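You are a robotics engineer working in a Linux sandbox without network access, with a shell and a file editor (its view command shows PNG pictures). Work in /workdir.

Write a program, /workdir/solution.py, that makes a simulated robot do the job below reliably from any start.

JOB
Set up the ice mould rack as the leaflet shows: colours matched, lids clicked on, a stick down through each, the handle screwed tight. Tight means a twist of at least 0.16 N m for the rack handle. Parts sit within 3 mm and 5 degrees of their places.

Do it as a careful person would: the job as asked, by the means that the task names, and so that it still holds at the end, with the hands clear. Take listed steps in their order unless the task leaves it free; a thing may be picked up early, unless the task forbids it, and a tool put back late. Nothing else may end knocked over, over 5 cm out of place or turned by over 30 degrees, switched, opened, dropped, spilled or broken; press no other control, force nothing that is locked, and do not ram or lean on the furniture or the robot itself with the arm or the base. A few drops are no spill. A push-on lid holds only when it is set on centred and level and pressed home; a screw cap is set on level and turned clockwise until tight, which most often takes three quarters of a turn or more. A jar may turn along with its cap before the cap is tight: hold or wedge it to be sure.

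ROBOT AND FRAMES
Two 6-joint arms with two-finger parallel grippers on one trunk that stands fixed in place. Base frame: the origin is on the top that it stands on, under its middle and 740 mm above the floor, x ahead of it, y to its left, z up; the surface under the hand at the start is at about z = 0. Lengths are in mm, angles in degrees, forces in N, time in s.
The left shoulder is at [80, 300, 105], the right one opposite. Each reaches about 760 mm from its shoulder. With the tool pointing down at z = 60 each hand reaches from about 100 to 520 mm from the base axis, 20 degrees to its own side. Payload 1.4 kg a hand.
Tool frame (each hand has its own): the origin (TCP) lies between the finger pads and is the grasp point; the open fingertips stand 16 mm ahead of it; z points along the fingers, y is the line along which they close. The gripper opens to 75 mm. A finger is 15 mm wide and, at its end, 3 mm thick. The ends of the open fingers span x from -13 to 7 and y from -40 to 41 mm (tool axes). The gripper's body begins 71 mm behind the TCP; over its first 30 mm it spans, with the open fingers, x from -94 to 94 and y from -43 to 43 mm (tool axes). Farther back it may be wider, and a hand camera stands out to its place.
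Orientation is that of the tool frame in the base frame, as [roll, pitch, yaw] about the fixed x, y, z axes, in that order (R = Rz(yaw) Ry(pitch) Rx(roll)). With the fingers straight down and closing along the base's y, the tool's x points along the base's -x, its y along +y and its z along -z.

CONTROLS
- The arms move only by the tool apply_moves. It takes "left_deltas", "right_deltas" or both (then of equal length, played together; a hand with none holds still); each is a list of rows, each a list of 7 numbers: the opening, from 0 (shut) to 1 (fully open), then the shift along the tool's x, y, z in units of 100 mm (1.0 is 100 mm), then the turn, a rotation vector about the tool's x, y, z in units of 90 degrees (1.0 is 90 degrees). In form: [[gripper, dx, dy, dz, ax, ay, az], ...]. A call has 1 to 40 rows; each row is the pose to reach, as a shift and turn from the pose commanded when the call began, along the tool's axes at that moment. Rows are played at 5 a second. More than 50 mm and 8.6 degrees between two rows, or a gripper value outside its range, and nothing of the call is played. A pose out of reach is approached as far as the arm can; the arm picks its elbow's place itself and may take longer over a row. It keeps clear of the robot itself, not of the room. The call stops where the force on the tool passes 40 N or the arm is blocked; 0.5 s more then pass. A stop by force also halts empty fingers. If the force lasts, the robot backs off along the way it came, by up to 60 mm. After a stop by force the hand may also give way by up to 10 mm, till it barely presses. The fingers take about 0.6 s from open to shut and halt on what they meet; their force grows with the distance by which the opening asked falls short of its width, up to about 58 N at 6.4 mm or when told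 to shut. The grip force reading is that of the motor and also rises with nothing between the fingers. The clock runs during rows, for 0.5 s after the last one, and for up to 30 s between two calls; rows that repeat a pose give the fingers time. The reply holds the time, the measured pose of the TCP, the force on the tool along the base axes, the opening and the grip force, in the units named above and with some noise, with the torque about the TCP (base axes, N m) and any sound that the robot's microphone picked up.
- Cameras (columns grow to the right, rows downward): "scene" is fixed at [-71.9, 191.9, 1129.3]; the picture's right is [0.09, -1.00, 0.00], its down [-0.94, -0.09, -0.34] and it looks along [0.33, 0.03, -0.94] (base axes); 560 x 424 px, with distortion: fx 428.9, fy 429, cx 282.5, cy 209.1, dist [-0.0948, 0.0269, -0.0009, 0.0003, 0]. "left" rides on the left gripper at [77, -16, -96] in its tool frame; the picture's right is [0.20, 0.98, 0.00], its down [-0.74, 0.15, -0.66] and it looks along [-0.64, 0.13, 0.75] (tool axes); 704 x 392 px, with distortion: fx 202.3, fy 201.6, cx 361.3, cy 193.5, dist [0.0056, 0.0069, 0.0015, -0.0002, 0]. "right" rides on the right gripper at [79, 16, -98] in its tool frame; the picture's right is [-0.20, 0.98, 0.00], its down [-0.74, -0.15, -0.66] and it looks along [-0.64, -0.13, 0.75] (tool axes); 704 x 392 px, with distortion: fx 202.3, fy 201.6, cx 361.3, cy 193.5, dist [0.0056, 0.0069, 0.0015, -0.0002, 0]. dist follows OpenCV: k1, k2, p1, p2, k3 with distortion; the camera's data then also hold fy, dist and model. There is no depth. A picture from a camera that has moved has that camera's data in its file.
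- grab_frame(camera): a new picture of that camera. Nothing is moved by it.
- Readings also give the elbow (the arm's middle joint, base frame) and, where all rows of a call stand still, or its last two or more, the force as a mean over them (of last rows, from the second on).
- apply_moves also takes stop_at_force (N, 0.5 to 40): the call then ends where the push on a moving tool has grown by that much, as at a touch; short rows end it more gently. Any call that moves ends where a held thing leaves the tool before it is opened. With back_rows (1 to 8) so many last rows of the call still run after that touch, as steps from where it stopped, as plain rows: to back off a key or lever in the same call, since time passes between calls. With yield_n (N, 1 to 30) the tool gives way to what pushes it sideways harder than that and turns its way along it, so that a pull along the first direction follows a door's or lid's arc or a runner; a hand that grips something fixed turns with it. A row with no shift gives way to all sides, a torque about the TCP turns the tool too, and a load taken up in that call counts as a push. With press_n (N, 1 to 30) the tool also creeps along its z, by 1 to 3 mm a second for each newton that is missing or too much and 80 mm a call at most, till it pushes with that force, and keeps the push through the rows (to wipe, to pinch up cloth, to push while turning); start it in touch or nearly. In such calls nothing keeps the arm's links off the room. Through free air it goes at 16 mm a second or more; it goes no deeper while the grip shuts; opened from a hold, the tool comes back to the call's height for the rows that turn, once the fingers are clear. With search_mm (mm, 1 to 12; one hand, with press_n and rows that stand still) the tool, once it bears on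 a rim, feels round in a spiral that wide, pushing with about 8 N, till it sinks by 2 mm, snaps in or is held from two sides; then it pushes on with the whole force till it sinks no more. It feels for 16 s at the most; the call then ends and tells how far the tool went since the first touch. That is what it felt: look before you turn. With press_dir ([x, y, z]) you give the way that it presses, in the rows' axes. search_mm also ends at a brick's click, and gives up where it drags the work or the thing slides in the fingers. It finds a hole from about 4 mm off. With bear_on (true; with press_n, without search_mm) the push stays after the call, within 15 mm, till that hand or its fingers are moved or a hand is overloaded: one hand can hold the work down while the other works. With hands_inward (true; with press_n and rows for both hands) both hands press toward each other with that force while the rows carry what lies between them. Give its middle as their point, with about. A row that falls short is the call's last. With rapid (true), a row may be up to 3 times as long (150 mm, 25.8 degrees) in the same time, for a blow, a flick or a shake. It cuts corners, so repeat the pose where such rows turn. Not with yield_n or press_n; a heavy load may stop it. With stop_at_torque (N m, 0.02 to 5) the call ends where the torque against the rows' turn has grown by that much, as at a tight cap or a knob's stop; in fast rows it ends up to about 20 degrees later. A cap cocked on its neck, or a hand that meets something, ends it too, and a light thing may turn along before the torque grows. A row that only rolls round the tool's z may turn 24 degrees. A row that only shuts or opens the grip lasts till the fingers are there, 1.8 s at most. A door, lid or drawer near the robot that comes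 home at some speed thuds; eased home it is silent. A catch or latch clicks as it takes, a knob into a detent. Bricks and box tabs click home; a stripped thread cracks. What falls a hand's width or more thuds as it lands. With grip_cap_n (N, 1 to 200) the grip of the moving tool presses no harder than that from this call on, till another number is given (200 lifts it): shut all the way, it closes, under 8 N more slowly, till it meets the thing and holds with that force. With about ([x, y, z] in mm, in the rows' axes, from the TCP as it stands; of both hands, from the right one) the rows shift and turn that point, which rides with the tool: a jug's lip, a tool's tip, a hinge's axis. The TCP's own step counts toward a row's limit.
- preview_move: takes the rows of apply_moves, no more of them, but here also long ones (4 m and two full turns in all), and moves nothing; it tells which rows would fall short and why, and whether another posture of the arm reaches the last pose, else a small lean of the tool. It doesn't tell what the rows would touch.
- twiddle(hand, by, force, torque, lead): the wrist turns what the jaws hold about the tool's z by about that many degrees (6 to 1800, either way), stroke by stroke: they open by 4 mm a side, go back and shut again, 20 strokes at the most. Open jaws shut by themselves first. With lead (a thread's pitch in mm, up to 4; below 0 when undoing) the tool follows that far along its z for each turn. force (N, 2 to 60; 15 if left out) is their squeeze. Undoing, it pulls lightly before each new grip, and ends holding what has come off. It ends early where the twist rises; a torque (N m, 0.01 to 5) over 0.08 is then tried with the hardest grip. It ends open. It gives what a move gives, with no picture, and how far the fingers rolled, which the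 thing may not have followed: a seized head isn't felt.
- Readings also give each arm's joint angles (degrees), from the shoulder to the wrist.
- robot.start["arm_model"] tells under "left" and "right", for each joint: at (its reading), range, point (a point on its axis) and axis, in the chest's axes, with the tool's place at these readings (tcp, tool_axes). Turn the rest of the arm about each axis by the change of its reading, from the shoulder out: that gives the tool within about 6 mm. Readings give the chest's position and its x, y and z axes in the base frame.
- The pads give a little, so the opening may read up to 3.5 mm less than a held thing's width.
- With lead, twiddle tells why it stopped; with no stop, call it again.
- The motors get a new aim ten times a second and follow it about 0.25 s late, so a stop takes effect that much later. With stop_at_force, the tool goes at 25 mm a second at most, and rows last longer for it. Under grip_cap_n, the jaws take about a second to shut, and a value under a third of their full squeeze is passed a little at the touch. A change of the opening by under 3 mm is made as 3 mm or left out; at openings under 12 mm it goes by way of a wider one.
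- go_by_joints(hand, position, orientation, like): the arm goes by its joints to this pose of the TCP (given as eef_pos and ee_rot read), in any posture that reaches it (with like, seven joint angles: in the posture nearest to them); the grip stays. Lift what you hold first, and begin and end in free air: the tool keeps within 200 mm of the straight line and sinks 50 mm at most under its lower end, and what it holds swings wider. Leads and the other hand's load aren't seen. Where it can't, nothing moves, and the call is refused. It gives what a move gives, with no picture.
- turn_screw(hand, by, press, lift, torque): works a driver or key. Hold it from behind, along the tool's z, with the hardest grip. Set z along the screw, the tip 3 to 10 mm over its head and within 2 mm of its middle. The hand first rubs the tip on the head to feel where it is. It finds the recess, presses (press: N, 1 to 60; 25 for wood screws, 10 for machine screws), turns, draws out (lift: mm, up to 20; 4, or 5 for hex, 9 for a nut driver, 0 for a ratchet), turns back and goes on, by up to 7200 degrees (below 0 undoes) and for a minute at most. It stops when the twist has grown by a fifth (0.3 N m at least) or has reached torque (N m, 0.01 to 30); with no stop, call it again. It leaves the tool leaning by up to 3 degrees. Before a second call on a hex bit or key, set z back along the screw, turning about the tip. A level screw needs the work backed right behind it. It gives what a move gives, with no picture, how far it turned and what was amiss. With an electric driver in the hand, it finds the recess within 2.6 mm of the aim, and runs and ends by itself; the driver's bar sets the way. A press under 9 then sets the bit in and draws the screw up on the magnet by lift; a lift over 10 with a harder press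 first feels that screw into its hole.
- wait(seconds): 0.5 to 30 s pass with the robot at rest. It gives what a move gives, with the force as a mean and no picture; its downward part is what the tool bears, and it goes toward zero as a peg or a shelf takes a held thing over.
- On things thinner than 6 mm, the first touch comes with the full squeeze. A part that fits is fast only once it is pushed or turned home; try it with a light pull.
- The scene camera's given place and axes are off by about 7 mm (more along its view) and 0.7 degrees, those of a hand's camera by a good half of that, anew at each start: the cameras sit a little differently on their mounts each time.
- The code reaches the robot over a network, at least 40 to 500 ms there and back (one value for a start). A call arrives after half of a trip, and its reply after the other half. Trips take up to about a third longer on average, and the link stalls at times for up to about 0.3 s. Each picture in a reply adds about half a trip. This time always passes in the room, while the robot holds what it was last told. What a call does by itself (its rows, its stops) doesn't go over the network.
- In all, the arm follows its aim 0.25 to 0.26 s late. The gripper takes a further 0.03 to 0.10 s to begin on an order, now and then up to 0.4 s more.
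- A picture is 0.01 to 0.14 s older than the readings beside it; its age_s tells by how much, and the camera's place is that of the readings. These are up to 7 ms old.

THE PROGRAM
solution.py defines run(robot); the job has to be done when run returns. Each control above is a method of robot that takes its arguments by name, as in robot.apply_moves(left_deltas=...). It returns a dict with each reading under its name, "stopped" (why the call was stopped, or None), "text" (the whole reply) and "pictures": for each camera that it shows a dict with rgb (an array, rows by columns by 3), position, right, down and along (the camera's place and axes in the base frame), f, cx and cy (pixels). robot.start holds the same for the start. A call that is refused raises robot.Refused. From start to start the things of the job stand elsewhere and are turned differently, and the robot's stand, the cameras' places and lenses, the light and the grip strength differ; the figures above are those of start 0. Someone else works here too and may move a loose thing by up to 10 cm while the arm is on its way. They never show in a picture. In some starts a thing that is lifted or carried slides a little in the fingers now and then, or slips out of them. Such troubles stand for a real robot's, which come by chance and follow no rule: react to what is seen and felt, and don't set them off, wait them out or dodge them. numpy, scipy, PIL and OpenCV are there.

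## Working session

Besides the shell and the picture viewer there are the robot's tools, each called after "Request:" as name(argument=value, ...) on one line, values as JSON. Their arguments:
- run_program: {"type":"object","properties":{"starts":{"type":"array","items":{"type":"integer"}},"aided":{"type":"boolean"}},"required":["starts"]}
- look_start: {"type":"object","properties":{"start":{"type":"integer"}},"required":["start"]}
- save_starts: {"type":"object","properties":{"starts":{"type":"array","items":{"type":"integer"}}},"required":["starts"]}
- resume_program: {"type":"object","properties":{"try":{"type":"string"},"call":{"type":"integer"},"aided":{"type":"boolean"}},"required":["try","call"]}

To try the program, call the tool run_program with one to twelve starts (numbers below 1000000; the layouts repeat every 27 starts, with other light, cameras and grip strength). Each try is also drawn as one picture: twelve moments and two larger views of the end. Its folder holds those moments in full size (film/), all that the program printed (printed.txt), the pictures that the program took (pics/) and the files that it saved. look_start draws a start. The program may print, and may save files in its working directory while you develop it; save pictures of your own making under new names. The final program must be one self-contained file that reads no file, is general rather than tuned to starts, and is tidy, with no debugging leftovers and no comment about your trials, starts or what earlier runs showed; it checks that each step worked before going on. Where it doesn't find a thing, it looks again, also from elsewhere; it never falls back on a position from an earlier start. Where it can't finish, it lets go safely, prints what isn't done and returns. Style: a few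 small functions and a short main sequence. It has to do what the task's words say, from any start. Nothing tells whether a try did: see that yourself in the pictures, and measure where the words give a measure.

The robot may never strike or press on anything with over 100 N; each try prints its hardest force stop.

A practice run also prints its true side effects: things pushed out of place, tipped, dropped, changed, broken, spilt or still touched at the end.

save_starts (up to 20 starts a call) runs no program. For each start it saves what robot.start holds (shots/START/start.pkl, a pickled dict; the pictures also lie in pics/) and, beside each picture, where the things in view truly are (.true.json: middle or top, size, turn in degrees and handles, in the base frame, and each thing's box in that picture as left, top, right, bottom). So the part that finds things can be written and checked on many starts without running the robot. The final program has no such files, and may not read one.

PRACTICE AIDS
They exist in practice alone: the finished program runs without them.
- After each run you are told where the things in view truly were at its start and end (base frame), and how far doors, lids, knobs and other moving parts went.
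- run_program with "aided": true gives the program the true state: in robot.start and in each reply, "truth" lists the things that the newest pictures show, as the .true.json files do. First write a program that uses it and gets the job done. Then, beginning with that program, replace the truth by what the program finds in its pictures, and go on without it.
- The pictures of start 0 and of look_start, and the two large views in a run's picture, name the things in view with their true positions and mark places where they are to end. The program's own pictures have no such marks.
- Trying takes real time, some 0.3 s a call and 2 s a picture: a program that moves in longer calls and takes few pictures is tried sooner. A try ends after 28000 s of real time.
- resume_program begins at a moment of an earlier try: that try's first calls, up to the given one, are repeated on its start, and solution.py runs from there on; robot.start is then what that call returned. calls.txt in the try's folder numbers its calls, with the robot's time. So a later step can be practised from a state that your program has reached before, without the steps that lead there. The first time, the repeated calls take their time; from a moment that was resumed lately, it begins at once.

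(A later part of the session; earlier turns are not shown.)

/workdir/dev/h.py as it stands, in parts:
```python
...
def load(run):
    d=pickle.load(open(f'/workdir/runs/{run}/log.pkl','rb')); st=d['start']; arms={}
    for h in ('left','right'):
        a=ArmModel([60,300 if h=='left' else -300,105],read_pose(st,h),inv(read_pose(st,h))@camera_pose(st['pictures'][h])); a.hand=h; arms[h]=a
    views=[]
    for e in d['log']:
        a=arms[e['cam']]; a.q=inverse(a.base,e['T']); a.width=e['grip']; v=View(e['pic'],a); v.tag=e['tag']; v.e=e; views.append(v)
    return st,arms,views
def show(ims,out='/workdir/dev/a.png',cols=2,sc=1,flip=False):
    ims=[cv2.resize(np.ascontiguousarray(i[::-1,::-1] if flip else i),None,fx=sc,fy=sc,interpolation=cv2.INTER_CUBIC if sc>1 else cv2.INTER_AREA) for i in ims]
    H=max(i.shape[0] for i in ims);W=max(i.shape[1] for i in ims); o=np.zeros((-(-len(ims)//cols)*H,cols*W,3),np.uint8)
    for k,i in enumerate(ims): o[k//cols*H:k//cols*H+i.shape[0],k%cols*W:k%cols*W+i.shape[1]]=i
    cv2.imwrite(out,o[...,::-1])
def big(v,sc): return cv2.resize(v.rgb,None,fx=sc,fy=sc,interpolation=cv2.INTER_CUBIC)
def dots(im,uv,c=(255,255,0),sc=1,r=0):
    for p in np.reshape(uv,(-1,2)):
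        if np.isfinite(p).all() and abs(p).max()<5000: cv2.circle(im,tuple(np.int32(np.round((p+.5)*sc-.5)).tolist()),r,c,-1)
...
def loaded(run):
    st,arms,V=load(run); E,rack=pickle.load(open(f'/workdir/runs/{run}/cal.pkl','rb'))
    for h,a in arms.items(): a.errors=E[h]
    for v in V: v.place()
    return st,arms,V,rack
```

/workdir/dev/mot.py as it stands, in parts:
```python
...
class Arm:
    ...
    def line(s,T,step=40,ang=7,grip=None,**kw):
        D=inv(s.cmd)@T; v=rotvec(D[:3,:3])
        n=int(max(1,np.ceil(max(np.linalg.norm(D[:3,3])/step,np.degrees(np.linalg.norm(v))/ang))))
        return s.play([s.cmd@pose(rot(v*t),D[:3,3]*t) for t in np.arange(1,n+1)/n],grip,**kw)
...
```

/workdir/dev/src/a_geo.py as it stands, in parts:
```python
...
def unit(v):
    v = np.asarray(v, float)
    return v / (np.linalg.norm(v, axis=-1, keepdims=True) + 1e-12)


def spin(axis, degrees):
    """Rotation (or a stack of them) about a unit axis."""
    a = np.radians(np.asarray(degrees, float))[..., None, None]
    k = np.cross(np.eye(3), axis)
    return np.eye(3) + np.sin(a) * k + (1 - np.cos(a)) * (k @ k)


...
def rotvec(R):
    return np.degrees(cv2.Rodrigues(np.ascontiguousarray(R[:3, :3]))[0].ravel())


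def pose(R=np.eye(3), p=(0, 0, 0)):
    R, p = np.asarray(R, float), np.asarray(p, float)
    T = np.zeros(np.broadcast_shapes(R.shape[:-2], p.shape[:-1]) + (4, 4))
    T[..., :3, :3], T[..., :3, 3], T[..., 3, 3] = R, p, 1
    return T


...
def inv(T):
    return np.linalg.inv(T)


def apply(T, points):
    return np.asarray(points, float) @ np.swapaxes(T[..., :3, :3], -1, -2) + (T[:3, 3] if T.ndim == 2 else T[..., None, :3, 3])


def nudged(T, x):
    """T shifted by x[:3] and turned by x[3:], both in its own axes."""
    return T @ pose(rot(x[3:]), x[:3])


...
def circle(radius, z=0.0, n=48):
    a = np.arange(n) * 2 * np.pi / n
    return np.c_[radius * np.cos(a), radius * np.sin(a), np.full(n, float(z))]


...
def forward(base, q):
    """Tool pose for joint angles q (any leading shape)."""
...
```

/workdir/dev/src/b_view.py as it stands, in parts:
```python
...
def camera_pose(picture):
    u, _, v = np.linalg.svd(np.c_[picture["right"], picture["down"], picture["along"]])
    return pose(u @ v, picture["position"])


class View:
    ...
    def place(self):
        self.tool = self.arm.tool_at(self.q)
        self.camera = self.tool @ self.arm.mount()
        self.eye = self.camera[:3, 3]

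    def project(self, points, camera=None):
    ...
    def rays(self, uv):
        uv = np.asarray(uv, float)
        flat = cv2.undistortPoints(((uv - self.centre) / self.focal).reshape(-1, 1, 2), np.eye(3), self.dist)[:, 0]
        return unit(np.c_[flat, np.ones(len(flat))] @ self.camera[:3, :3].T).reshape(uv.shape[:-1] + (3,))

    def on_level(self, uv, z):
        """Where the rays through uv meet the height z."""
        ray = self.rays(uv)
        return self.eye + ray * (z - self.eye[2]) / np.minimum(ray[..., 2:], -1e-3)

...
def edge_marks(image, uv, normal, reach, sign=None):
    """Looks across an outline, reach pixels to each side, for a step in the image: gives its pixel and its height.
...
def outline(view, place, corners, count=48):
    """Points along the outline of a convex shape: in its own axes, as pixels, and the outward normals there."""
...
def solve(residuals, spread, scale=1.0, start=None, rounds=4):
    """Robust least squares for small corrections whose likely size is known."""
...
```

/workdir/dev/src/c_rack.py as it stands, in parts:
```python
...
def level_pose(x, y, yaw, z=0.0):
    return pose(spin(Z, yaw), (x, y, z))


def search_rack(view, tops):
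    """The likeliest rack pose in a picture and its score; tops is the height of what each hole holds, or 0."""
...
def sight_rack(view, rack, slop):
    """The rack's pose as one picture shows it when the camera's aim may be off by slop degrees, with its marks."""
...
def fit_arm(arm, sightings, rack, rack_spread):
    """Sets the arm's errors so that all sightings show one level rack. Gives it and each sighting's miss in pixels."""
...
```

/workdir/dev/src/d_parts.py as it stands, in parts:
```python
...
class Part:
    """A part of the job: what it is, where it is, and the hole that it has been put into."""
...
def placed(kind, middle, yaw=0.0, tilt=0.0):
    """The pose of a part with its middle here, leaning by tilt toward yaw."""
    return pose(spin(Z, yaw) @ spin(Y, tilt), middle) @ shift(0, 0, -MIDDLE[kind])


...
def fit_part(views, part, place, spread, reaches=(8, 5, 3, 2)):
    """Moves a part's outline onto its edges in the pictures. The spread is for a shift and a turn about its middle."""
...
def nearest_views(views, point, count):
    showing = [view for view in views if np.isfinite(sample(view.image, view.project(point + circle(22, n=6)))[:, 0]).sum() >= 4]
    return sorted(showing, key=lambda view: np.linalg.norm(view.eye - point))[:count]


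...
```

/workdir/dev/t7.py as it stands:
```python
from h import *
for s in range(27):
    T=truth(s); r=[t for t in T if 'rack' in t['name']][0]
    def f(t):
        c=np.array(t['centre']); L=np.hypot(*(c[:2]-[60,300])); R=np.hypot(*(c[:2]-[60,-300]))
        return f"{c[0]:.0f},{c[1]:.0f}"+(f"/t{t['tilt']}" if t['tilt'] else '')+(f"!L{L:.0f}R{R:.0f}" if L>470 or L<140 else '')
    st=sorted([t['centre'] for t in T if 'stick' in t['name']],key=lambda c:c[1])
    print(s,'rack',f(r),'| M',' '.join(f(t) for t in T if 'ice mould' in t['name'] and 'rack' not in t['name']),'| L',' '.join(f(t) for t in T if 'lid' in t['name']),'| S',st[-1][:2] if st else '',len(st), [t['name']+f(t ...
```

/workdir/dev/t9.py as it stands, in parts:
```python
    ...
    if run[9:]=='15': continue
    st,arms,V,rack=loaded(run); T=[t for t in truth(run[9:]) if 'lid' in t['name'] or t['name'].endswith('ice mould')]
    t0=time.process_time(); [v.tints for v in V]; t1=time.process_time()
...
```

```bash
cd /workdir/dev; cat > t12.py <<'EOF'
exec(open('h.py').read())
for s in (3,4,5):
    D=pickle.load(open(f'../runs/009_start{s}/fr.pkl','rb'))
    for k,A in enumerate(D):
        c=A[:,:6]; m=A[:,6:12]; line=[]
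        for j in range(6):
            best=None
            for b in np.arange(0,1.5,0.02):
                for o in np.arange(-1,1,0.02):
                    pred=np.clip(m[:-1,j],c[1:,j]+o-b,c[1:,j]+o+b)
                    e=np.sqrt(np.mean((pred-m[1:,j])**2))
                    if best is None or e<best[0]: best=(e,b,o)
            line.append('b%.2f o%+.2f e%.2f'%(best[1],best[2],best[0]))
        print(s,k,' | '.join(line))
D=pickle.load(open(f'../runs/009_start3/fr.pkl','rb'))
A=D[1]
print(np.c_[np.diff(A[:,:6],axis=0),(A[:,6:12]-A[:,:6])[1:],A[1:,12:]])
EOF
python3 t12.py
```

```text
3 0 b0.16 o+0.00 e0.11 | b0.40 o+0.12 e0.15 | b0.42 o-0.08 e0.14 | b0.26 o+0.16 e0.14 | b0.28 o+0.02 e0.11 | b0.16 o-0.06 e0.12
3 1 b0.28 o+0.02 e0.12 | b0.50 o+0.02 e0.18 | b0.38 o+0.04 e0.24 | b0.22 o+0.06 e0.16 | b0.26 o+0.00 e0.12 | b0.26 o+0.02 e0.18
3 2 b0.22 o+0.06 e0.12 | b0.60 o-0.08 e0.13 | b0.32 o+0.02 e0.24 | b0.32 o+0.08 e0.20 | b0.28 o+0.04 e0.18 | b0.20 o-0.02 e0.12
3 3 b0.24 o-0.16 e0.17 | b0.34 o+0.04 e0.11 | b0.44 o+0.10 e0.15 | b0.34 o+0.02 e0.11 | b0.32 o+0.08 e0.14 | b0.24 o-0.12 e0.13
3 4 b0.12 o-0.08 e0.11 | b0.46 o+0.12 e0.16 | b0.42 o+0.14 e0.16 | b0.24 o-0.02 e0.14 | b0.38 o+0.00 e0.15 | b0.30 o-0.10 e0.19
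3 5 b0.18 o-0.22 e0.09 | b0.66 o+0.22 e0.20 | b0.46 o-0.06 e0.26 | b0.26 o+0.04 e0.21 | b0.26 o+0.24 e0.16 | b0.24 o-0.12 e0.15
4 0 b0.18 o-0.06 e0.11 | b0.34 o+0.04 e0.12 | b0.44 o+0.04 e0.12 | b0.28 o+0.06 e0.13 | b0.24 o+0.08 e0.10 | b0.24 o-0.10 e0.16
4 1 b0.18 o+0.00 e0.11 | b0.52 o+0.06 e0.14 | b0.30 o+0.08 e0.13 | b0.20 o+0.02 e0.11 | b0.26 o-0.04 e0.14 | b0.30 o-0.02 e0.17
4 2 b0.16 o+0.02 e0.10 | b0.64 o+0.02 e0.09 | b0.44 o+0.10 e0.21 | b0.38 o+0.06 e0.20 | b0.32 o+0.06 e0.17 | b0.28 o-0.06 e0.16
4 3 b0.18 o-0.04 e0.13 | b0.32 o+0.04 e0.11 | b0.44 o+0.06 e0.09 | b0.22 o+0.08 e0.09 | b0.28 o+0.00 e0.12 | b0.26 o-0.04 e0.15
4 4 b0.16 o-0.10 e0.07 | b0.48 o+0.08 e0.11 | b0.30 o+0.06 e0.18 | b0.28 o+0.06 e0.17 | b0.28 o-0.04 e0.10 | b0.24 o-0.04 e0.11
4 5 b0.16 o-0.10 e0.08 | b0.56 o+0.04 e0.11 | b0.40 o+0.14 e0.22 | b0.24 o+0.02 e0.19 | b0.28 o+0.10 e0.14 | b0.24 o-0.08 e0.12
5 0 b0.18 o-0.04 e0.17 | b0.36 o+0.08 e0.19 | b0.36 o+0.04 e0.15 | b0.32 o+0.00 e0.18 | b0.22 o+0.04 e0.16 | b0.16 o-0.02 e0.17
5 1 b0.18 o-0.02 e0.13 | b0.46 o+0.06 e0.11 | b0.36 o+0.10 e0.17 | b0.30 o+0.02 e0.17 | b0.32 o+0.00 e0.16 | b0.28 o+0.00 e0.14
5 2 b0.16 o+0.00 e0.10 | b0.60 o+0.08 e0.13 | b0.44 o+0.04 e0.20 | b0.34 o+0.02 e0.16 | b0.32 o+0.08 e0.17 | b0.28 o+0.04 e0.13
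5 3 b0.24 o-0.06 e0.18 | b0.34 o+0.00 e0.11 | b0.46 o+0.08 e0.14 | b0.26 o+0.00 e0.14 | b0.26 o+0.00 e0.13 | b0.18 o-0.04 e0.18
5 4 b0.28 o-0.06 e0.11 | b0.42 o+0.02 e0.13 | b0.42 o+0.02 e0.24 | b0.18 o+0.06 e0.15 | b0.24 o+0.02 e0.13 | b0.24 o-0.08 e0.15
5 5 b0.18 o-0.16 e0.12 | b0.54 o+0.02 e0.13 | b0.44 o+0.32 e0.24 | b0.26 o-0.12 e0.14 | b0.26 o+0.10 e0.16 | b0.24 o-0.12 e0.13
[[-0.18 -0.55 -2.27 -0.56 -1.34 -2.3  -0.2   0.12 -0.05  0.32  0.35 -0.13  2.   -1.9  -0.8  -1.7 ]
 [-0.75  0.57  1.28  0.58  1.2   0.77  0.39 -0.47 -0.35 -0.28 -0.39 -0.02  3.    0.8  -0.2   1.  ]
 [ 1.85 -0.96 -0.41  0.85 -1.55  1.64 -0.46  0.3   0.09 -0.32  0.38 -0.34  1.    1.5   0.4   0.8 ]
 [-2.48  0.18  0.28 -0.71  1.28  0.02  0.42  0.11 -0.13  0.22 -0.24 -0.27  2.   -0.3   0.2  -0.7 ]
 [ 1.13  0.99  0.62 -1.45 -0.2   0.81 -0.2  -0.72 -0.    0.05 -0.07 -0.29  3.   -0.3  -1.2   1.5 ]
 [-1.1   0.2   0.43  0.48  0.7  -2.    0.36 -0.39 -0.34  0.11 -0.25  0.27  1.    1.5   0.3   0.6 ]
 [ 0.12 -0.96 -2.45  0.25  1.6  -0.62  0.39  0.44  0.68 -0.06 -0.27  0.38  2.   -2.    0.2  -2.2 ]
 [ 0.97 -0.13  1.35  0.84 -2.85  0.47 -0.25  0.18 -0.37 -0.22  0.32 -0.03  3.    1.6   0.2   1.2 ]
 [ 1.5  -0.84  1.98 -0.39  2.19  0.91 -0.25  0.72 -0.38  0.12 -0.27 -0.45  1.    3.    0.5   0.8 ]
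 [-2.27  1.47 -2.34 -0.53 -1.48 -0.57 -0.05 -0.27  0.63  0.05  0.39 -0.31  2.   -3.3  -1.7  -2.1 ]
 [-1.21 -1.63  1.2  -0.34  1.42  0.47  0.33  0.82 -0.54  0.27 -0.46 -0.33  3.    2.3   1.2   1.6 ]
 [ 2.21  1.57 -0.04  0.02 -0.6  -0.92 -0.14 -0.47 -0.08  0.12  0.01  0.21  1.   -1.8  -0.5  -0.8 ]
 [-2.42  1.39 -0.04  1.52 -0.45  0.94  0.37 -0.52  0.19 -0.27 -0.04 -0.06  2.   -0.5  -0.6  -0.6 ]
 [ 0.77 -2.48  0.19 -0.95 -0.8   0.46 -0.18  0.14 -0.1   0.2   0.11 -0.14  3.    2.1   0.9   1.1 ]
 [-0.45  0.67 -1.77  0.73 -0.21 -2.37  0.05 -0.46  0.98 -0.35  0.16  0.44  1.   -3.1  -0.6  -2.2 ]
 [ 0.47 -0.69  0.81 -0.8   0.8   2.38 -0.25  0.25  0.04  0.38 -0.14 -0.26  2.   -1.5  -0.7  -2.3 ]
 [ 2.72  1.84  1.3   1.31  1.85 -2.82 -0.21 -0.52 -0.53 -0.07 -0.3   0.4   3.    0.7  -0.3   0.8 ]
 [-2.58 -1.47 -1.5  -1.18 -2.23  1.44  0.37  0.81 -0.02  0.49  0.25  0.    1.   -0.9  -0.6  -1.  ]
 [-0.08 -1.33  1.78  0.4   0.91 -1.39  0.18  0.47 -0.59  0.17 -0.12  0.37  2.    2.2   0.7   1.1 ]
 [ 0.71  1.98 -1.65 -0.83 -1.39  1.03 -0.31 -0.53  0.34  0.47  0.45 -0.38  3.   -2.9  -1.9  -1.5 ]
 [-0.99 -0.71  0.54  1.77  0.23 -1.08  0.26  0.11 -0.23  0.12  0.12  0.32  1.    1.1   1.5   1.5 ]]
```

```bash
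cd /workdir; cat dev/m.py; ls start0/pics; python3 dev/m.py dev/a.png 2 1 start0/pics/000_scene.png; python3 dev/t7.py | head -80
```

```text
#!/usr/bin/env python3
"""montage: m.py out scale cols [rot] files..."""
import sys,cv2,numpy as np,os
out,sc,cols=sys.argv[1],float(sys.argv[2]),int(sys.argv[3]); fs=sys.argv[4:]
rot=False
if fs[0]=='rot': rot=True; fs=fs[1:]
ims=[]
for f in fs:
    crop=None
    if '@' in f: f,c=f.split('@'); crop=list(map(int,c.split(',')))
    im=cv2.imread(f)
    if crop: im=im[crop[1]:crop[3],crop[0]:crop[2]]
    if rot: im=im[::-1,::-1]
    im=cv2.resize(im,None,fx=sc,fy=sc,interpolation=cv2.INTER_CUBIC if sc>1 else cv2.INTER_AREA)
    cv2.putText(im,os.path.basename(f)[:-4],(3,14),0,0.5,(0,0,0),3);cv2.putText(im,os.path.basename(f)[:-4],(3,14),0,0.5,(0,255,255),1); ims.append(im)
H=max(i.shape[0] for i in ims);W=max(i.shape[1] for i in ims)
rows=(len(ims)+cols-1)//cols
o=np.zeros((rows*H,cols*W,3),np.uint8)
for k,i in enumerate(ims): o[k//cols*H:k//cols*H+i.shape[0],k%cols*W:k%cols*W+i.shape[1]]=i
cv2.imwrite(out,o)
000_left.json
000_left.png
000_right.json
000_right.png
000_scene.json
000_scene.png
0 rack 298,258 | M 323,515 403,586 57,478 317,441 165,375/t85!L129R683 558,547!L556R983 | L 224,-41 323,-15 200,84/t12 | S [395.0, 75.0] 6 []
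1 rack 296,238 | M 320,502 238,445 410,571 133,516 149,129 467,482/t85 | L 323,-15 503,-100!L597R486 287,66 | S [395.0, 75.0] 6 []
2 rack 281,260 | M 323,515 239,434 416,609!L471R976 47,550 314,589 208,715 | L 215,-155/t9!L481R212 323,-15 441,108/t9 | S [395.0, 75.0] 6 []
3 rack 290,150 | M 323,415 61,449 367,518 267,582/t85 488,407/t85 251,384 | L 238,-331!L656R181 323,-115!L491R322 128,82 | S [395.0, -25.0] 6 []
4 rack 290,200 | M 323,465 508,471!L480R892 349,567 243,541 163,395/t85 97,494 | L 107,-132 323,-65 450,110 138,131 | S [395.0, -11.0] 5 []
5 rack 290,250 | M 323,515 276,423 391,588 82,487 442,360 115,604 | L 78,158 323,-15 420,146 | S [395.0, 75.0] 6 []
6 rack 288,-47 | M 323,215 146,136/t85 48,110 403,295 443,13!L479R495 411,141 | L 192,-441/t9!L753R193 323,-315!L669R263 302,-413!L753R267 237,-225!L554R192 | S [395.0, -225.0] 5 []
7 rack 290,150 | M 323,415 162,623 161,444 423,408 211,335 | L 517,-188!L669R471 323,-115!L491R322 142,-71 281,-10 | S [395.0, -25.0] 6 []
8 rack 282,248 | M 323,515 342,431 239,427 473,396/t54 512,536!L510R950 136,648 | L 184,-91/t11 323,-15 102,110 | S [395.0, 75.0] 6 []
9 rack 290,250 | M 333,529 52,538 415,622!L479R988 284,634 212,466 401,427 | L 176,82/t9 323,-15 477,-72!L559R475 | S [395.0, 75.0] 6 []
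10 rack 290,150 | M 323,415 220,386 408,478 125,514 320,500 441,246 | L 107,-99 323,-115!L491R322 444,54 | S [395.0, -25.0] 6 []
11 rack 240,200 | M 274,465 352,541 222,543 333,377 98,449/t85 | L 462,-84!L556R456 273,-65 185,-86 394,143 | S [345.0, 25.0] 6 []
12 rack 291,137 | M 334,406 518,464!L486R891 415,330 142,546 243,337 147,44 | L 489,-158!L628R452 323,-115!L491R322 444,-72/t12!L535R447 | S [395.0, -25.0] 6 []
13 rack 278,245 | M 314,531 425,311 478,557!L491R954 213,549 392,474 206,462 | L 240,-21 327,-14 491,-29!L542R509 | S [400.0, 76.0] 6 []
14 rack 287,103 | M 323,365 539,407!L491R854 90,481 381,172/t85 148,296/t85!L88R602 | L 475,-241!L682R419 323,-165!L534R296 318,-251!L608R263 526,-160!L655R487 | S [395.0, -75.0] 6 []
15 rack 290,250 | M 323,515 193,686 396,542 -3,594/t85 231,516 56,625/t85 | L 118,46 323,-15 222,63 | S [395.0, 75.0] 6 []
16 rack 309,244 | M 320,528 464,439/t56 485,514/t85!L476R918 269,626 350,430 64,465 | L 258,-206!L543R219 323,-15 456,-82/t9!L550R452 | S [395.0, 75.0] 6 []
17 rack 304,243 | M 323,515 176,418 512,574!L529R984 382,587 466,437/t85 49,436!L136R736 | L 144,37 323,-15 179,-99/t10 | S [395.0, 75.0] 6 []
18 rack 283,247 | M 323,515 442,343 147,517/t85 117,703 216,432 405,418 | L 183,-61/t11 323,-15 435,153 | S [395.0, 75.0] 6 []
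19 rack 303,243 | M 333,523 390,425 41,510 267,631 417,605 292,452 | L 331,-104!L486R334 323,-15 243,-15 | S [395.0, 75.0] 6 []
20 rack 275,250 | M 323,515 441,367 247,623 276,434 46,528 156,472 | L 263,78 323,-15 185,-101/t11 | S [395.0, 75.0] 6 []
21 rack 274,263 | M 322,514 479,523/t85!L475R924 151,467/t85 279,624 129,621 85,458 | L 116,-157 323,-15 443,19/t12!L475R498 | S [395.0, 75.0] 6 []
22 rack 286,207 | M 323,465 219,501 400,554 212,637 215,394 133,18 | L 150,-189!L497R143 323,-65 203,-90 | S [395.0, 25.0] 6 []
23 rack 290,250 | M 312,519 417,622!L481R989 319,435 237,526 445,333 542,511!L526R943 | L 517,-50!L576R521 323,-15 96,-131 | S [395.0, 75.0] 6 []
24 rack 286,254 | M 332,512 150,450 254,677 379,429 143,533 492,563/t85!L506R965 | L 226,-148/t12!L478R225 331,-28 433,158 | S [403.0, 62.0] 6 []
25 rack 290,250 | M 323,515 110,450 427,446 214,418 360,595 434,325 | L 219,-125/t14 323,-15 451,-87/t10!L550R445 | S [395.0, 75.0] 6 []
26 rack 290,250 | M 323,515 313,582 316,437 426,477 496,598/t85!L528R998 133,631 | L 102,-128 323,-15 249,66 | S [395.0, 75.0] 6 []
```

View /workdir/dev/a.png

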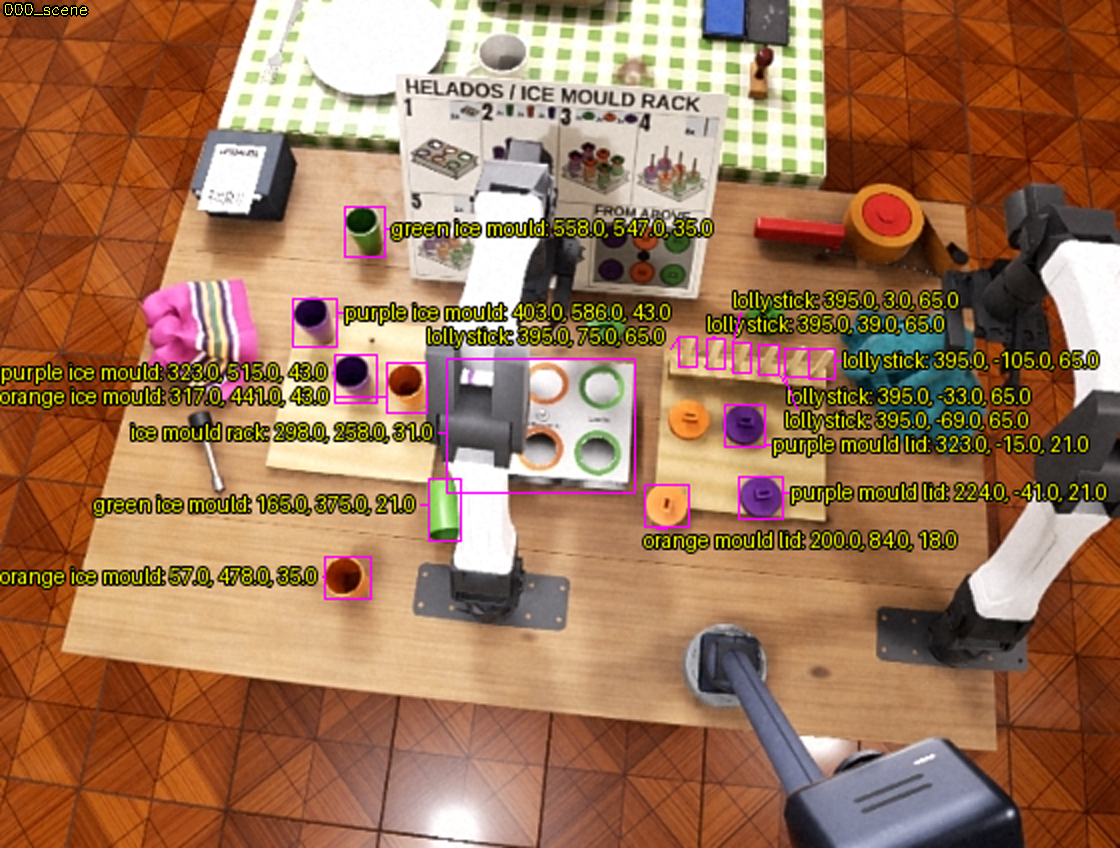

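```bash
cd /workdir/dev; cat > t13.py <<'EOF'
exec(open('h.py').read())
def jac(q):
    T=forward(0,q); J=[]
    for j in range(6):
        d=np.zeros(6); d[j]=1e-3; T2=forward(0,q+d)
        J.append(np.r_[(T2[:3,3]-T[:3,3])/1000,np.radians(rotvec(T2[:3,:3]@T[:3,:3].T))]/np.radians(1e-3))
    return np.array(J).T
def jac(q):
    T=forward(0,q); J=[]
    for j in range(6):
        d=np.zeros(6); d[j]=1e-2; T2=forward(0,q+d); W=T2[:3,:3]@T[:3,:3].T
        J.append(np.r_[(T2[:3,3]-T[:3,3])/1000,(W[2,1]-W[1,2])/2,(W[0,2]-W[2,0])/2,(W[1,0]-W[0,1])/2]/np.radians(1e-2))
    return np.array(J).T
for s in (3,4,5):
    D=pickle.load(open(f'../runs/009_start{s}/fr.pkl','rb'))
    for part in (D[:3],D[3:]):
        A=[];b=[]
        for r in np.vstack(part):
            M=np.linalg.inv(jac(r[6:12]).T)[:3]*np.radians(r[:6]-r[6:12])
            A.append(M); b.append(r[13:16])
        A=np.vstack(A);b=np.concatenate(b); k,*_=np.linalg.lstsq(A,b,rcond=None)
        print(s,k,np.std(A@k-b),np.sqrt(np.diag(np.linalg.inv(A.T@A)))*np.std(A@k-b))
EOF
python3 t13.py; ls ../runs/006_start0/pics | head -50
```

```text
3 [-16.3  -18.33 -27.13  15.41   1.57  -8.97] 1.0201988955830468 [ 8.35  4.02  3.15  5.73 21.51  8.36]
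3 [ -9.04 -21.17 -25.99  10.15   2.6    4.03] 0.8801057398090157 [ 6.27  3.27  2.44  5.01 14.66  6.15]
4 [-24.45 -28.66 -25.04   6.37  18.48  -3.6 ] 0.9456223146430757 [ 9.23  3.88  3.01  5.44 17.98  6.63]
4 [-18.7  -26.2  -28.3   -2.4   15.92  -2.01] 0.8853865346635624 [ 8.21  3.62  2.72  5.56 17.59  6.76]
5 [-11.1  -19.5  -24.5   17.4   24.53  -4.12] 0.9959800932610574 [ 9.09  4.07  3.08  5.4  17.36  8.24]
5 [-14.24 -25.24 -18.84   5.33  16.22   4.  ] 0.9614396825455531 [ 6.45  4.12  2.41  6.05 18.32  7.18]
000_left.json
000_left.png
000_right.json
000_right.png
000_scene.json
000_scene.png
087_left.json
087_left.png
090_left.json
090_left.png
092_left.json
092_left.png
094_left.json
094_left.png
097_left.json
097_left.png
099_left.json
099_left.png
101_left.json
101_left.png
104_left.json
104_left.png
106_left.json
106_left.png
108_left.json
108_left.png
112_right.json
112_right.png
114_right.json
114_right.png
117_right.json
117_right.png
119_right.json
119_right.png
121_right.json
121_right.png
123_right.json
123_right.png
126_right.json
126_right.png
128_right.json
128_right.png
130_right.json
130_right.png
132_right.json
132_right.png
136_right.json
136_right.png
138_right.json
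138_right.png
```

```bash
cd /workdir/dev; cat > t14.py <<'EOF'
exec(open('h.py').read())
st,arms,V=load('006_start0')
print([(i,v.tag,v.arm.hand) for i,v in enumerate(V)])
show([v.rgb for v in V[33:37]],cols=2,sc=1,flip=True)
EOF
python3 t14.py
```

```text
[(0, 'cal', 'left'), (1, 'cal', 'left'), (2, 'cal', 'left'), (3, 'cal', 'left'), (4, 'cal', 'left'), (5, 'cal', 'left'), (6, 'cal', 'left'), (7, 'cal', 'left'), (8, 'cal', 'left'), (9, 'cal', 'left'), (10, 'cal', 'right'), (11, 'cal', 'right'), (12, 'cal', 'right'), (13, 'cal', 'right'), (14, 'cal', 'right'), (15, 'cal', 'right'), (16, 'cal', 'right'), (17, 'cal', 'right'), (18, 'cal', 'right'), (19, 'cal', 'right'), (20, 'grip', 'right'), (21, 'grip', 'right'), (22, 'grip', 'right'), (23, 'grip', 'right'), (24, 'grip', 'right'), (25, 'grip', 'right'), (26, 'grip', 'right'), (27, 'grip', 'right'), (28, 'grip', 'right'), (29, 'grip', 'right'), (30, 'shut', 'left'), (31, 'half', 'left'), (32, 'open', 'left'), (33, 'handle', 'left'), (34, 'handle', 'left'), (35, 'handle', 'left'), (36, 'handle', 'left'), (37, 'handle', 'left')]
```

View /workdir/dev/a.png

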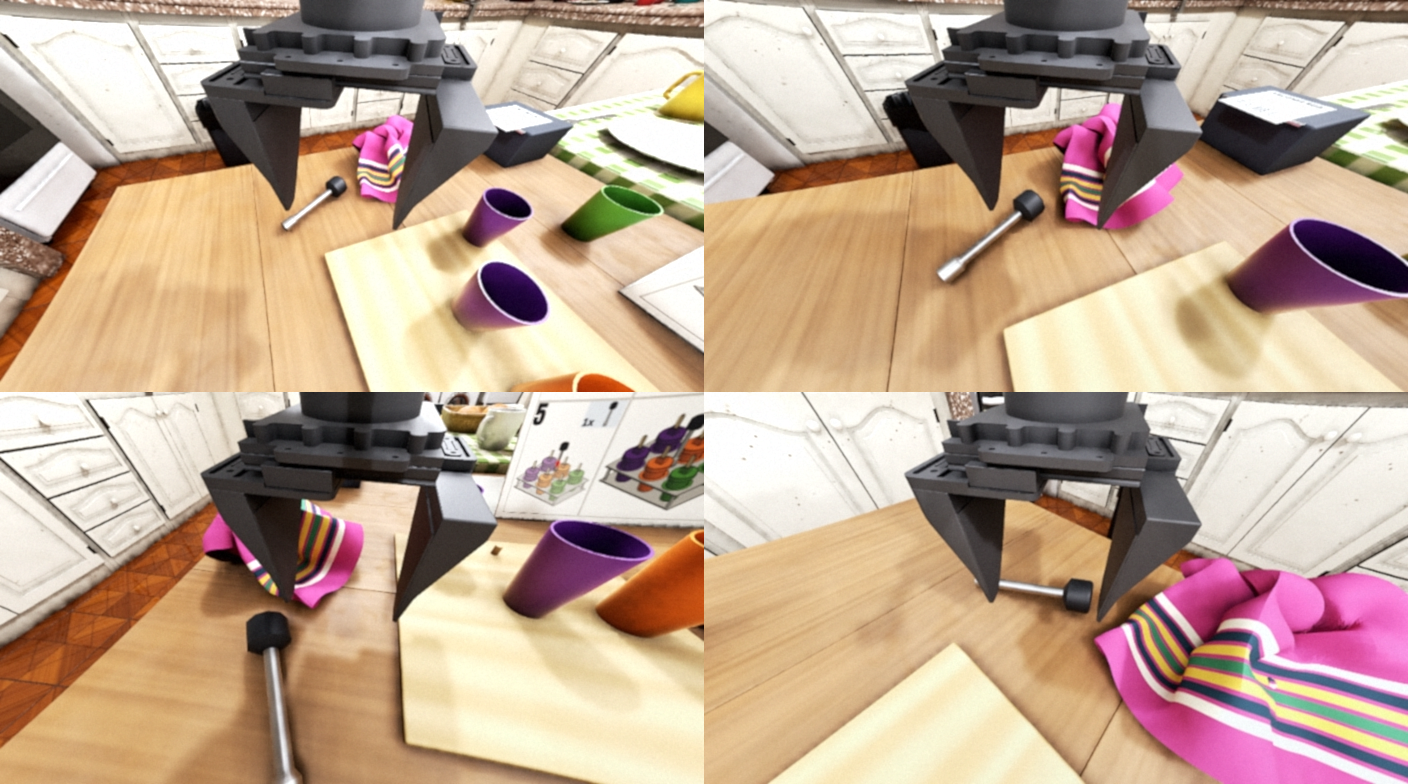

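```bash
cd /workdir/dev; cat t1.py; cat > t14.py <<'EOF'
exec(open('h.py').read())
st,arms,V=load('006_start0')
a=arms['left']; cal=[v for v in V if v.tag=='cal' and v.arm is a]
sc,rack=max((search_rack(v,[0]*6) for v in cal[:4]),key=lambda f:f[0])
S=[s for s in (sight_rack(v,rack,9) for v in cal) if s]
x,miss=fit_arm(a,S,rack,[30,30,15]); a.errors=x[:15]; rack=rack@level_pose(*x[15:]); print(x,miss,rack[:3,3])
for v in V: v.place()
pickle.dump(({h:a.errors for h,a in arms.items()},rack),open('../runs/006_start0/cal.pkl','wb'))
ims=[]
for v in V[33:38]:
    c=v.project([200,700,10]); print(c,v.eye)
c={34:(415,155),35:(435,90),36:(365,190),37:None}
ims=[]
for i in (34,35,36,37):
    v=V[i]; cc=c[i] or v.project([200,700,10]); x0=int(np.clip(cc[0]-90,0,704-180)); y0=int(np.clip(cc[1]-90,0,392-180)); print(i,x0,y0)
    ims.append(v.rgb[y0:y0+180,x0:x0+180])
show(ims,cols=2,sc=4)
EOF
python3 t14.py
```

```text
from h import *
for run in RUNS7+['006_start0']:
    st,arms,V=load(run); t=[t for t in st['truth'] if 'rack' in t['name']][0]
    t0=time.process_time()
    f=[search_rack(v,[0]*6) for v in V if v.arm.hand=='left'][:9]
    s,rack=max(f,key=lambda f:f[0])
    print(run,t['centre'][:2],t['yaw']+90,'found',rack[:2,3],heading(rack[:3,0]).round(),[(round(float(x[0]),2),int(x[1][0,3])) for x in f if x[0]>.6],round(time.process_time()-t0,1))
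    for h,a in arms.items():
        t0=time.process_time()
        vs=[v for v in V if v.arm is a and v.tag in('cal','far','near')]
        for it,slop in enumerate((9,2)):
            S=[s for s in (sight_rack(v,rack,slop) for v in vs) if s]
            if not S: break
            x,m=fit_arm(a,S,rack,[40,40,8] if h=='left' else [.01]*3)
            a.errors=x[:15]; rack=rack@level_pose(*x[15:])
            for v in V: v.place()
        print('  ',h,len(S),'of',len(vs),m.round(1))
        print('     ',a.errors,rack[:2,3],heading(rack[:3,0]).round(1),round(time.process_time()-t0,1))
    pickle.dump(({h:a.errors for h,a in arms.items()},rack),open(f'/workdir/runs/{run}/cal.pkl','wb'))
[  0.01  -0.15  -0.04  -1.57  -0.68   4.15   0.05   0.05   0.99   0.45  -3.98 -10.86  -0.22  -0.41  -0.21 -11.68  -9.07  -4.93] [0.63 1.37 0.52 0.74 0.49 0.69 0.59 0.77 0.37 0.54] [297.33 257.76   0.  ]
[393.27 177.85] [172.81 508.03 244.52]
[420.76 140.96] [215.22 589.71 187.59]
[413.4   58.44] [181.8  665.25 158.7 ]
[390.56 187.27] [302.77 618.3  166.25]
[425.01 187.21] [210.41 574.26 145.06]
34 325 65
35 345 0
36 275 100
37 335 97
```

View /workdir/dev/a.png

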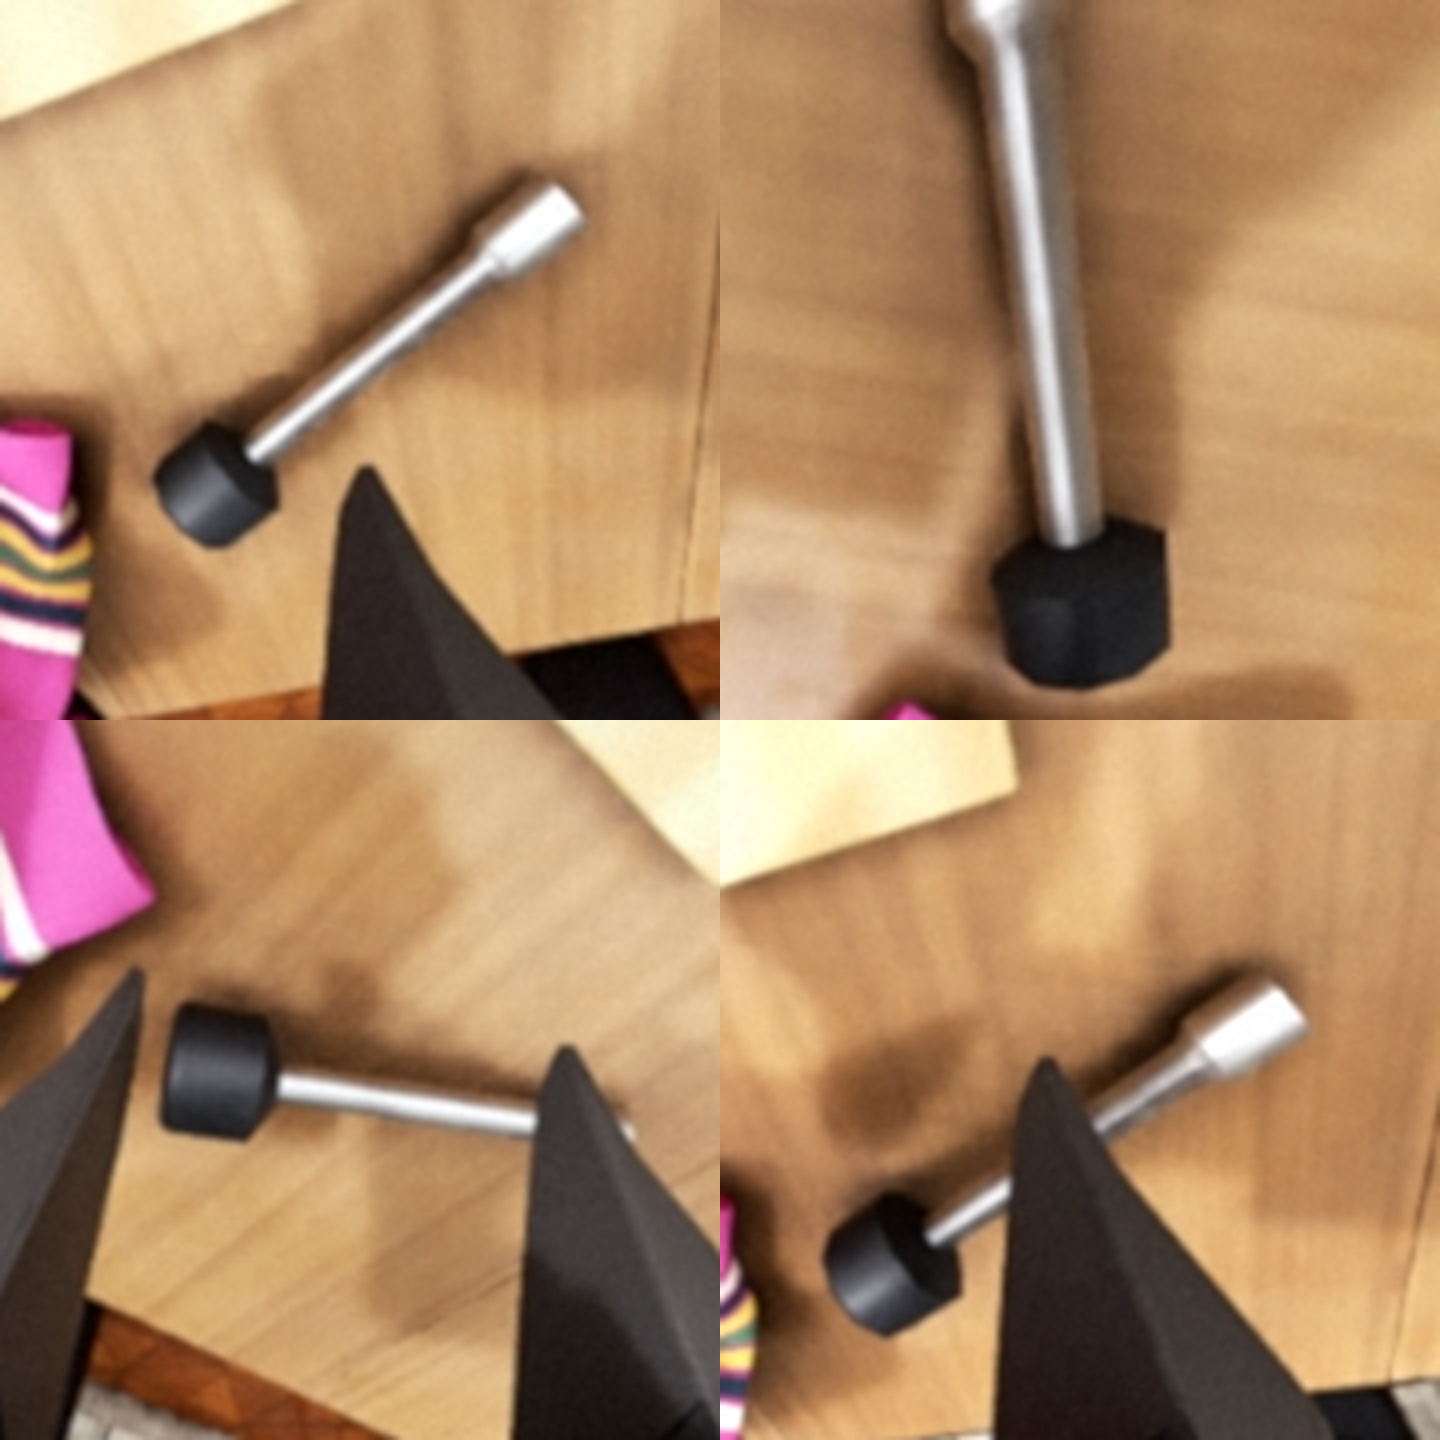

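```bash
cd /workdir/dev; cat > t14.py <<'EOF'
exec(open('h.py').read())
st,arms,V,rack=loaded('006_start0')
off={34:(325,65),35:(345,0),36:(275,100),37:(335,97)}
def tri(obs):
    A=np.zeros((3,3));b=np.zeros(3)
    for i,uv in obs.items():
        v=V[i]; r=v.rays((np.array(uv)+.5)/4-.5+off[i]); M=np.eye(3)-np.outer(r,r); A+=M; b+=M@v.eye
    p=np.linalg.solve(A,b); return p
a=tri({34:(567,200),37:(570,282)}); b=tri({34:(493,263),35:(283,45),37:(485,342)}); c=tri({34:(250,460),35:(352,535),37:(210,515)})
print(a,b,c,np.linalg.norm(a-b),np.linalg.norm(b-c))
from scipy.optimize import least_squares
# knob silhouette fit
def frame(p,d):
    d=unit(d); x=unit(np.cross(Z,d)); return pose(np.c_[x,np.cross(d,x),d],p)
T=frame(c,c-b)
ims=[]
pts={}
for i in range(33,38):
    v=V[i]; k=v.project(apply(T,[0,0,11])); dark=np.uint8(v.rgb.max(-1)<60)
    pts[i]=k
def shape(r,L,n,ph): return np.r_[circle(r,0,n),circle(r,L,n)]@spin(Z,ph)
for n in (6,8,10):
  best=None
  for ph in np.arange(0,360/n,360/n/3):
    x=np.array([0,0,0,0,0,ph,15.5,22.])
    for reach in (5,3,2,2):
        M=[]
        for i in range(33,38):
            v=V[i]; P=nudged(T,x[:6]); p,uv,nm=outline(v,P,shape(1,1,n,0)*[x[6],x[6],x[7]],48); u,stp=edge_marks(v.bright,uv,nm,reach,-1); M.append((v,(p/[x[6],x[6],x[7]])[stp>15],u[stp>15],nm[stp>15]))
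        f=lambda x:np.concatenate([((v.project(apply(nudged(T,x[:6]),p*[x[6],x[6],x[7]]))-u)*nm).sum(1) for v,p,u,nm in M])
        r=least_squares(f,x,loss='soft_l1',f_scale=.3); x=r.x
    if best is None or r.cost<best[0]: best=(r.cost,x)
  print(n,best,apply(nudged(T,best[1][:6]),[0,0,best[1][7]/2]))
  if n==8: xb=best[1]
for i in (34,35,36,37):
    v=V[i]; im=big(v,4); L=np.linalg.norm(b-c)
    for P,S in ((nudged(T,xb[:6]),shape(xb[6],xb[7],8,0)),(T,np.r_[circle(4.5,0),circle(4.5,-L)]),(T,np.r_[circle(7.5,-L),circle(7.5,-L-20)])):
        dots(im,outline(v,P,S,60)[1],(255,0,0),4,1)
    x0,y0=off[i]; ims.append(im[y0*4:y0*4+720,x0*4:x0*4+720])
show(ims,cols=2,sc=.8)
EOF
python3 t14.py
```

```text
[162.85 681.21  22.29] [178.21 691.27  21.76] [241.38 725.75  21.81] 18.375981427321936 71.96346929066723
6 (np.float64(29.651824591449905), array([ -0.7 ,   1.4 ,   0.76, -10.95,  -1.91,  26.56,  15.55,  21.1 ])) [251.85 729.76  25.08]
8 (np.float64(28.7810556016877), array([ -0.55,   0.85,   1.24, -11.22,  -2.65,  16.32,  15.45,  20.8 ])) [252.04 730.07  24.59]
10 (np.float64(27.65216296446344), array([ -0.4 ,   0.67,   1.78, -10.87,  -2.88,  15.31,  15.38,  20.23])) [252.2  730.34  24.31]
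```

View /workdir/dev/a.png

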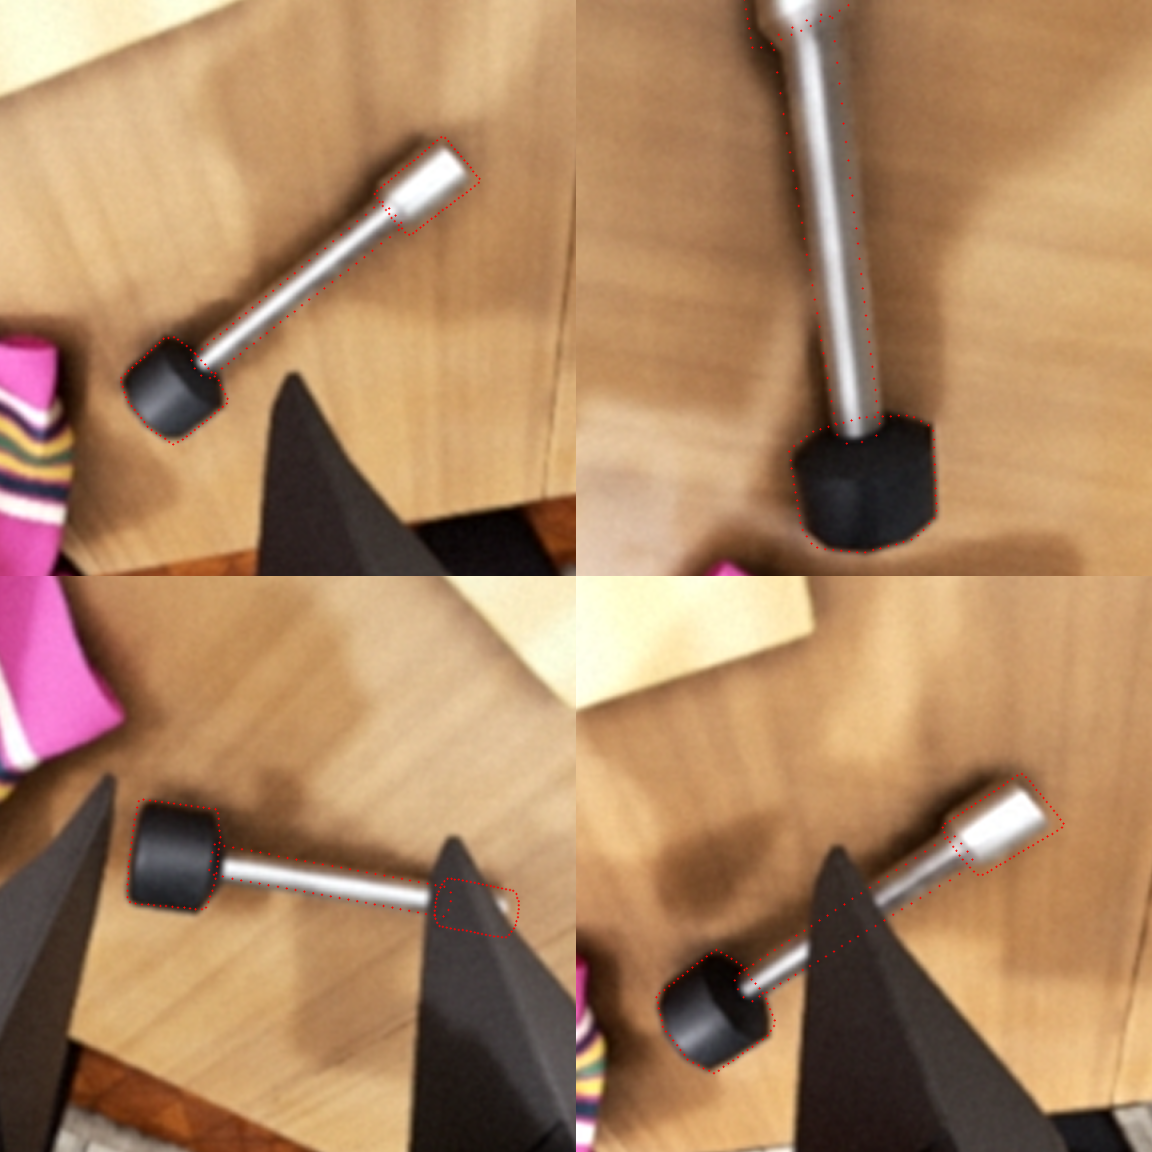

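```bash
cd /workdir/dev; cat > t15.py <<'EOF'
exec(open('h.py').read())
st,arms,V,rack=loaded('006_start0')
fl=lambda x,y,k:(703-(x-704*(k%2)),391-(y-392*(k//2)))
obs={33:fl(325,253,0),34:fl(1004,328,1),35:fl(402,745,2),36:fl(954,644,3)}
A=np.zeros((3,3));b=np.zeros(3)
for i,uv in obs.items():
    v=V[i]; r=v.rays(np.array(uv,float)); M=np.eye(3)-np.outer(r,r); A+=M; b+=M@v.eye; print(i,v.on_level(np.array(uv,float),8),v.q, v.e['pic']['position']-apply(v.e['T'],v.arm.given_mount[:3,3]))
p=np.linalg.solve(A,b); print(p)
off={34:(325,65),35:(345,0),36:(275,100),37:(335,97)}
for i,uv in {34:(250,460),35:(352,535),37:(210,515)}.items():
    print(i,[V[i].on_level((np.array(uv)+.5)/4-.5+off[i],z) for z in (14,22)])
for i,uv in {34:(493,263),35:(283,45),37:(485,342)}.items():
    print(i,[V[i].on_level((np.array(uv)+.5)/4-.5+off[i],z) for z in (8,22)])
for t in st['truth']:
    if 'ice mould' in t['name'] and 'rack' not in t['name']:
        c=COLOURS.index(t['name'].split()[0]); P=Part('mould',c,placed('mould',np.array(t['centre'])+[0,0,2]))
        vs=nearest_views(V[33:38],P.middle,5)
        if len(vs)>1: print(t['centre'],len(vs),apply(fit_part(vs,P,P.place,[20,20,20,.1,.1,.1]),[0,0,35]))
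EOF
python3 t15.py
```

```text
33 [202.25 631.49   8.  ] [62.34 21.79 74.45 83.27 -0.    0.34] [-0.63 -0.44  0.18]
34 [201.53 631.11   8.  ] [62.28 46.17 48.84 84.4   0.09  0.58] [-0.3  -0.32  0.15]
35 [199.93 631.6    8.  ] [55.43 44.07 59.64 77.01 -0.02 54.83] [0.3  0.08 0.7 ]
36 [198.61 630.17   8.  ] [ 68.31  43.69  59.09  77.6    0.15 -55.09] [-0.   -1.37  0.39]
[200.89 630.79   9.82]
34 [array([243.01, 732.58,  14.  ]), array([241.73, 725.99,  22.  ])]
35 [array([243.78, 728.66,  14.  ]), array([240.36, 725.15,  22.  ])]
37 [array([243.84, 735.76,  14.  ]), array([241.8, 725.9,  22. ])]
34 [array([174.42, 698.87,   8.  ]), array([177.6 , 690.36,  22.  ])]
35 [array([179.07, 694.58,   8.  ]), array([179.32, 691.86,  22.  ])]
37 [array([174.15, 704.49,   8.  ]), array([177.86, 691.19,  22.  ])]
[323.0, 515.0, 43.0] 2 [323.47 514.37  45.22]
[403.0, 586.0, 43.0] 3 [405.4  585.79  44.1 ]
```

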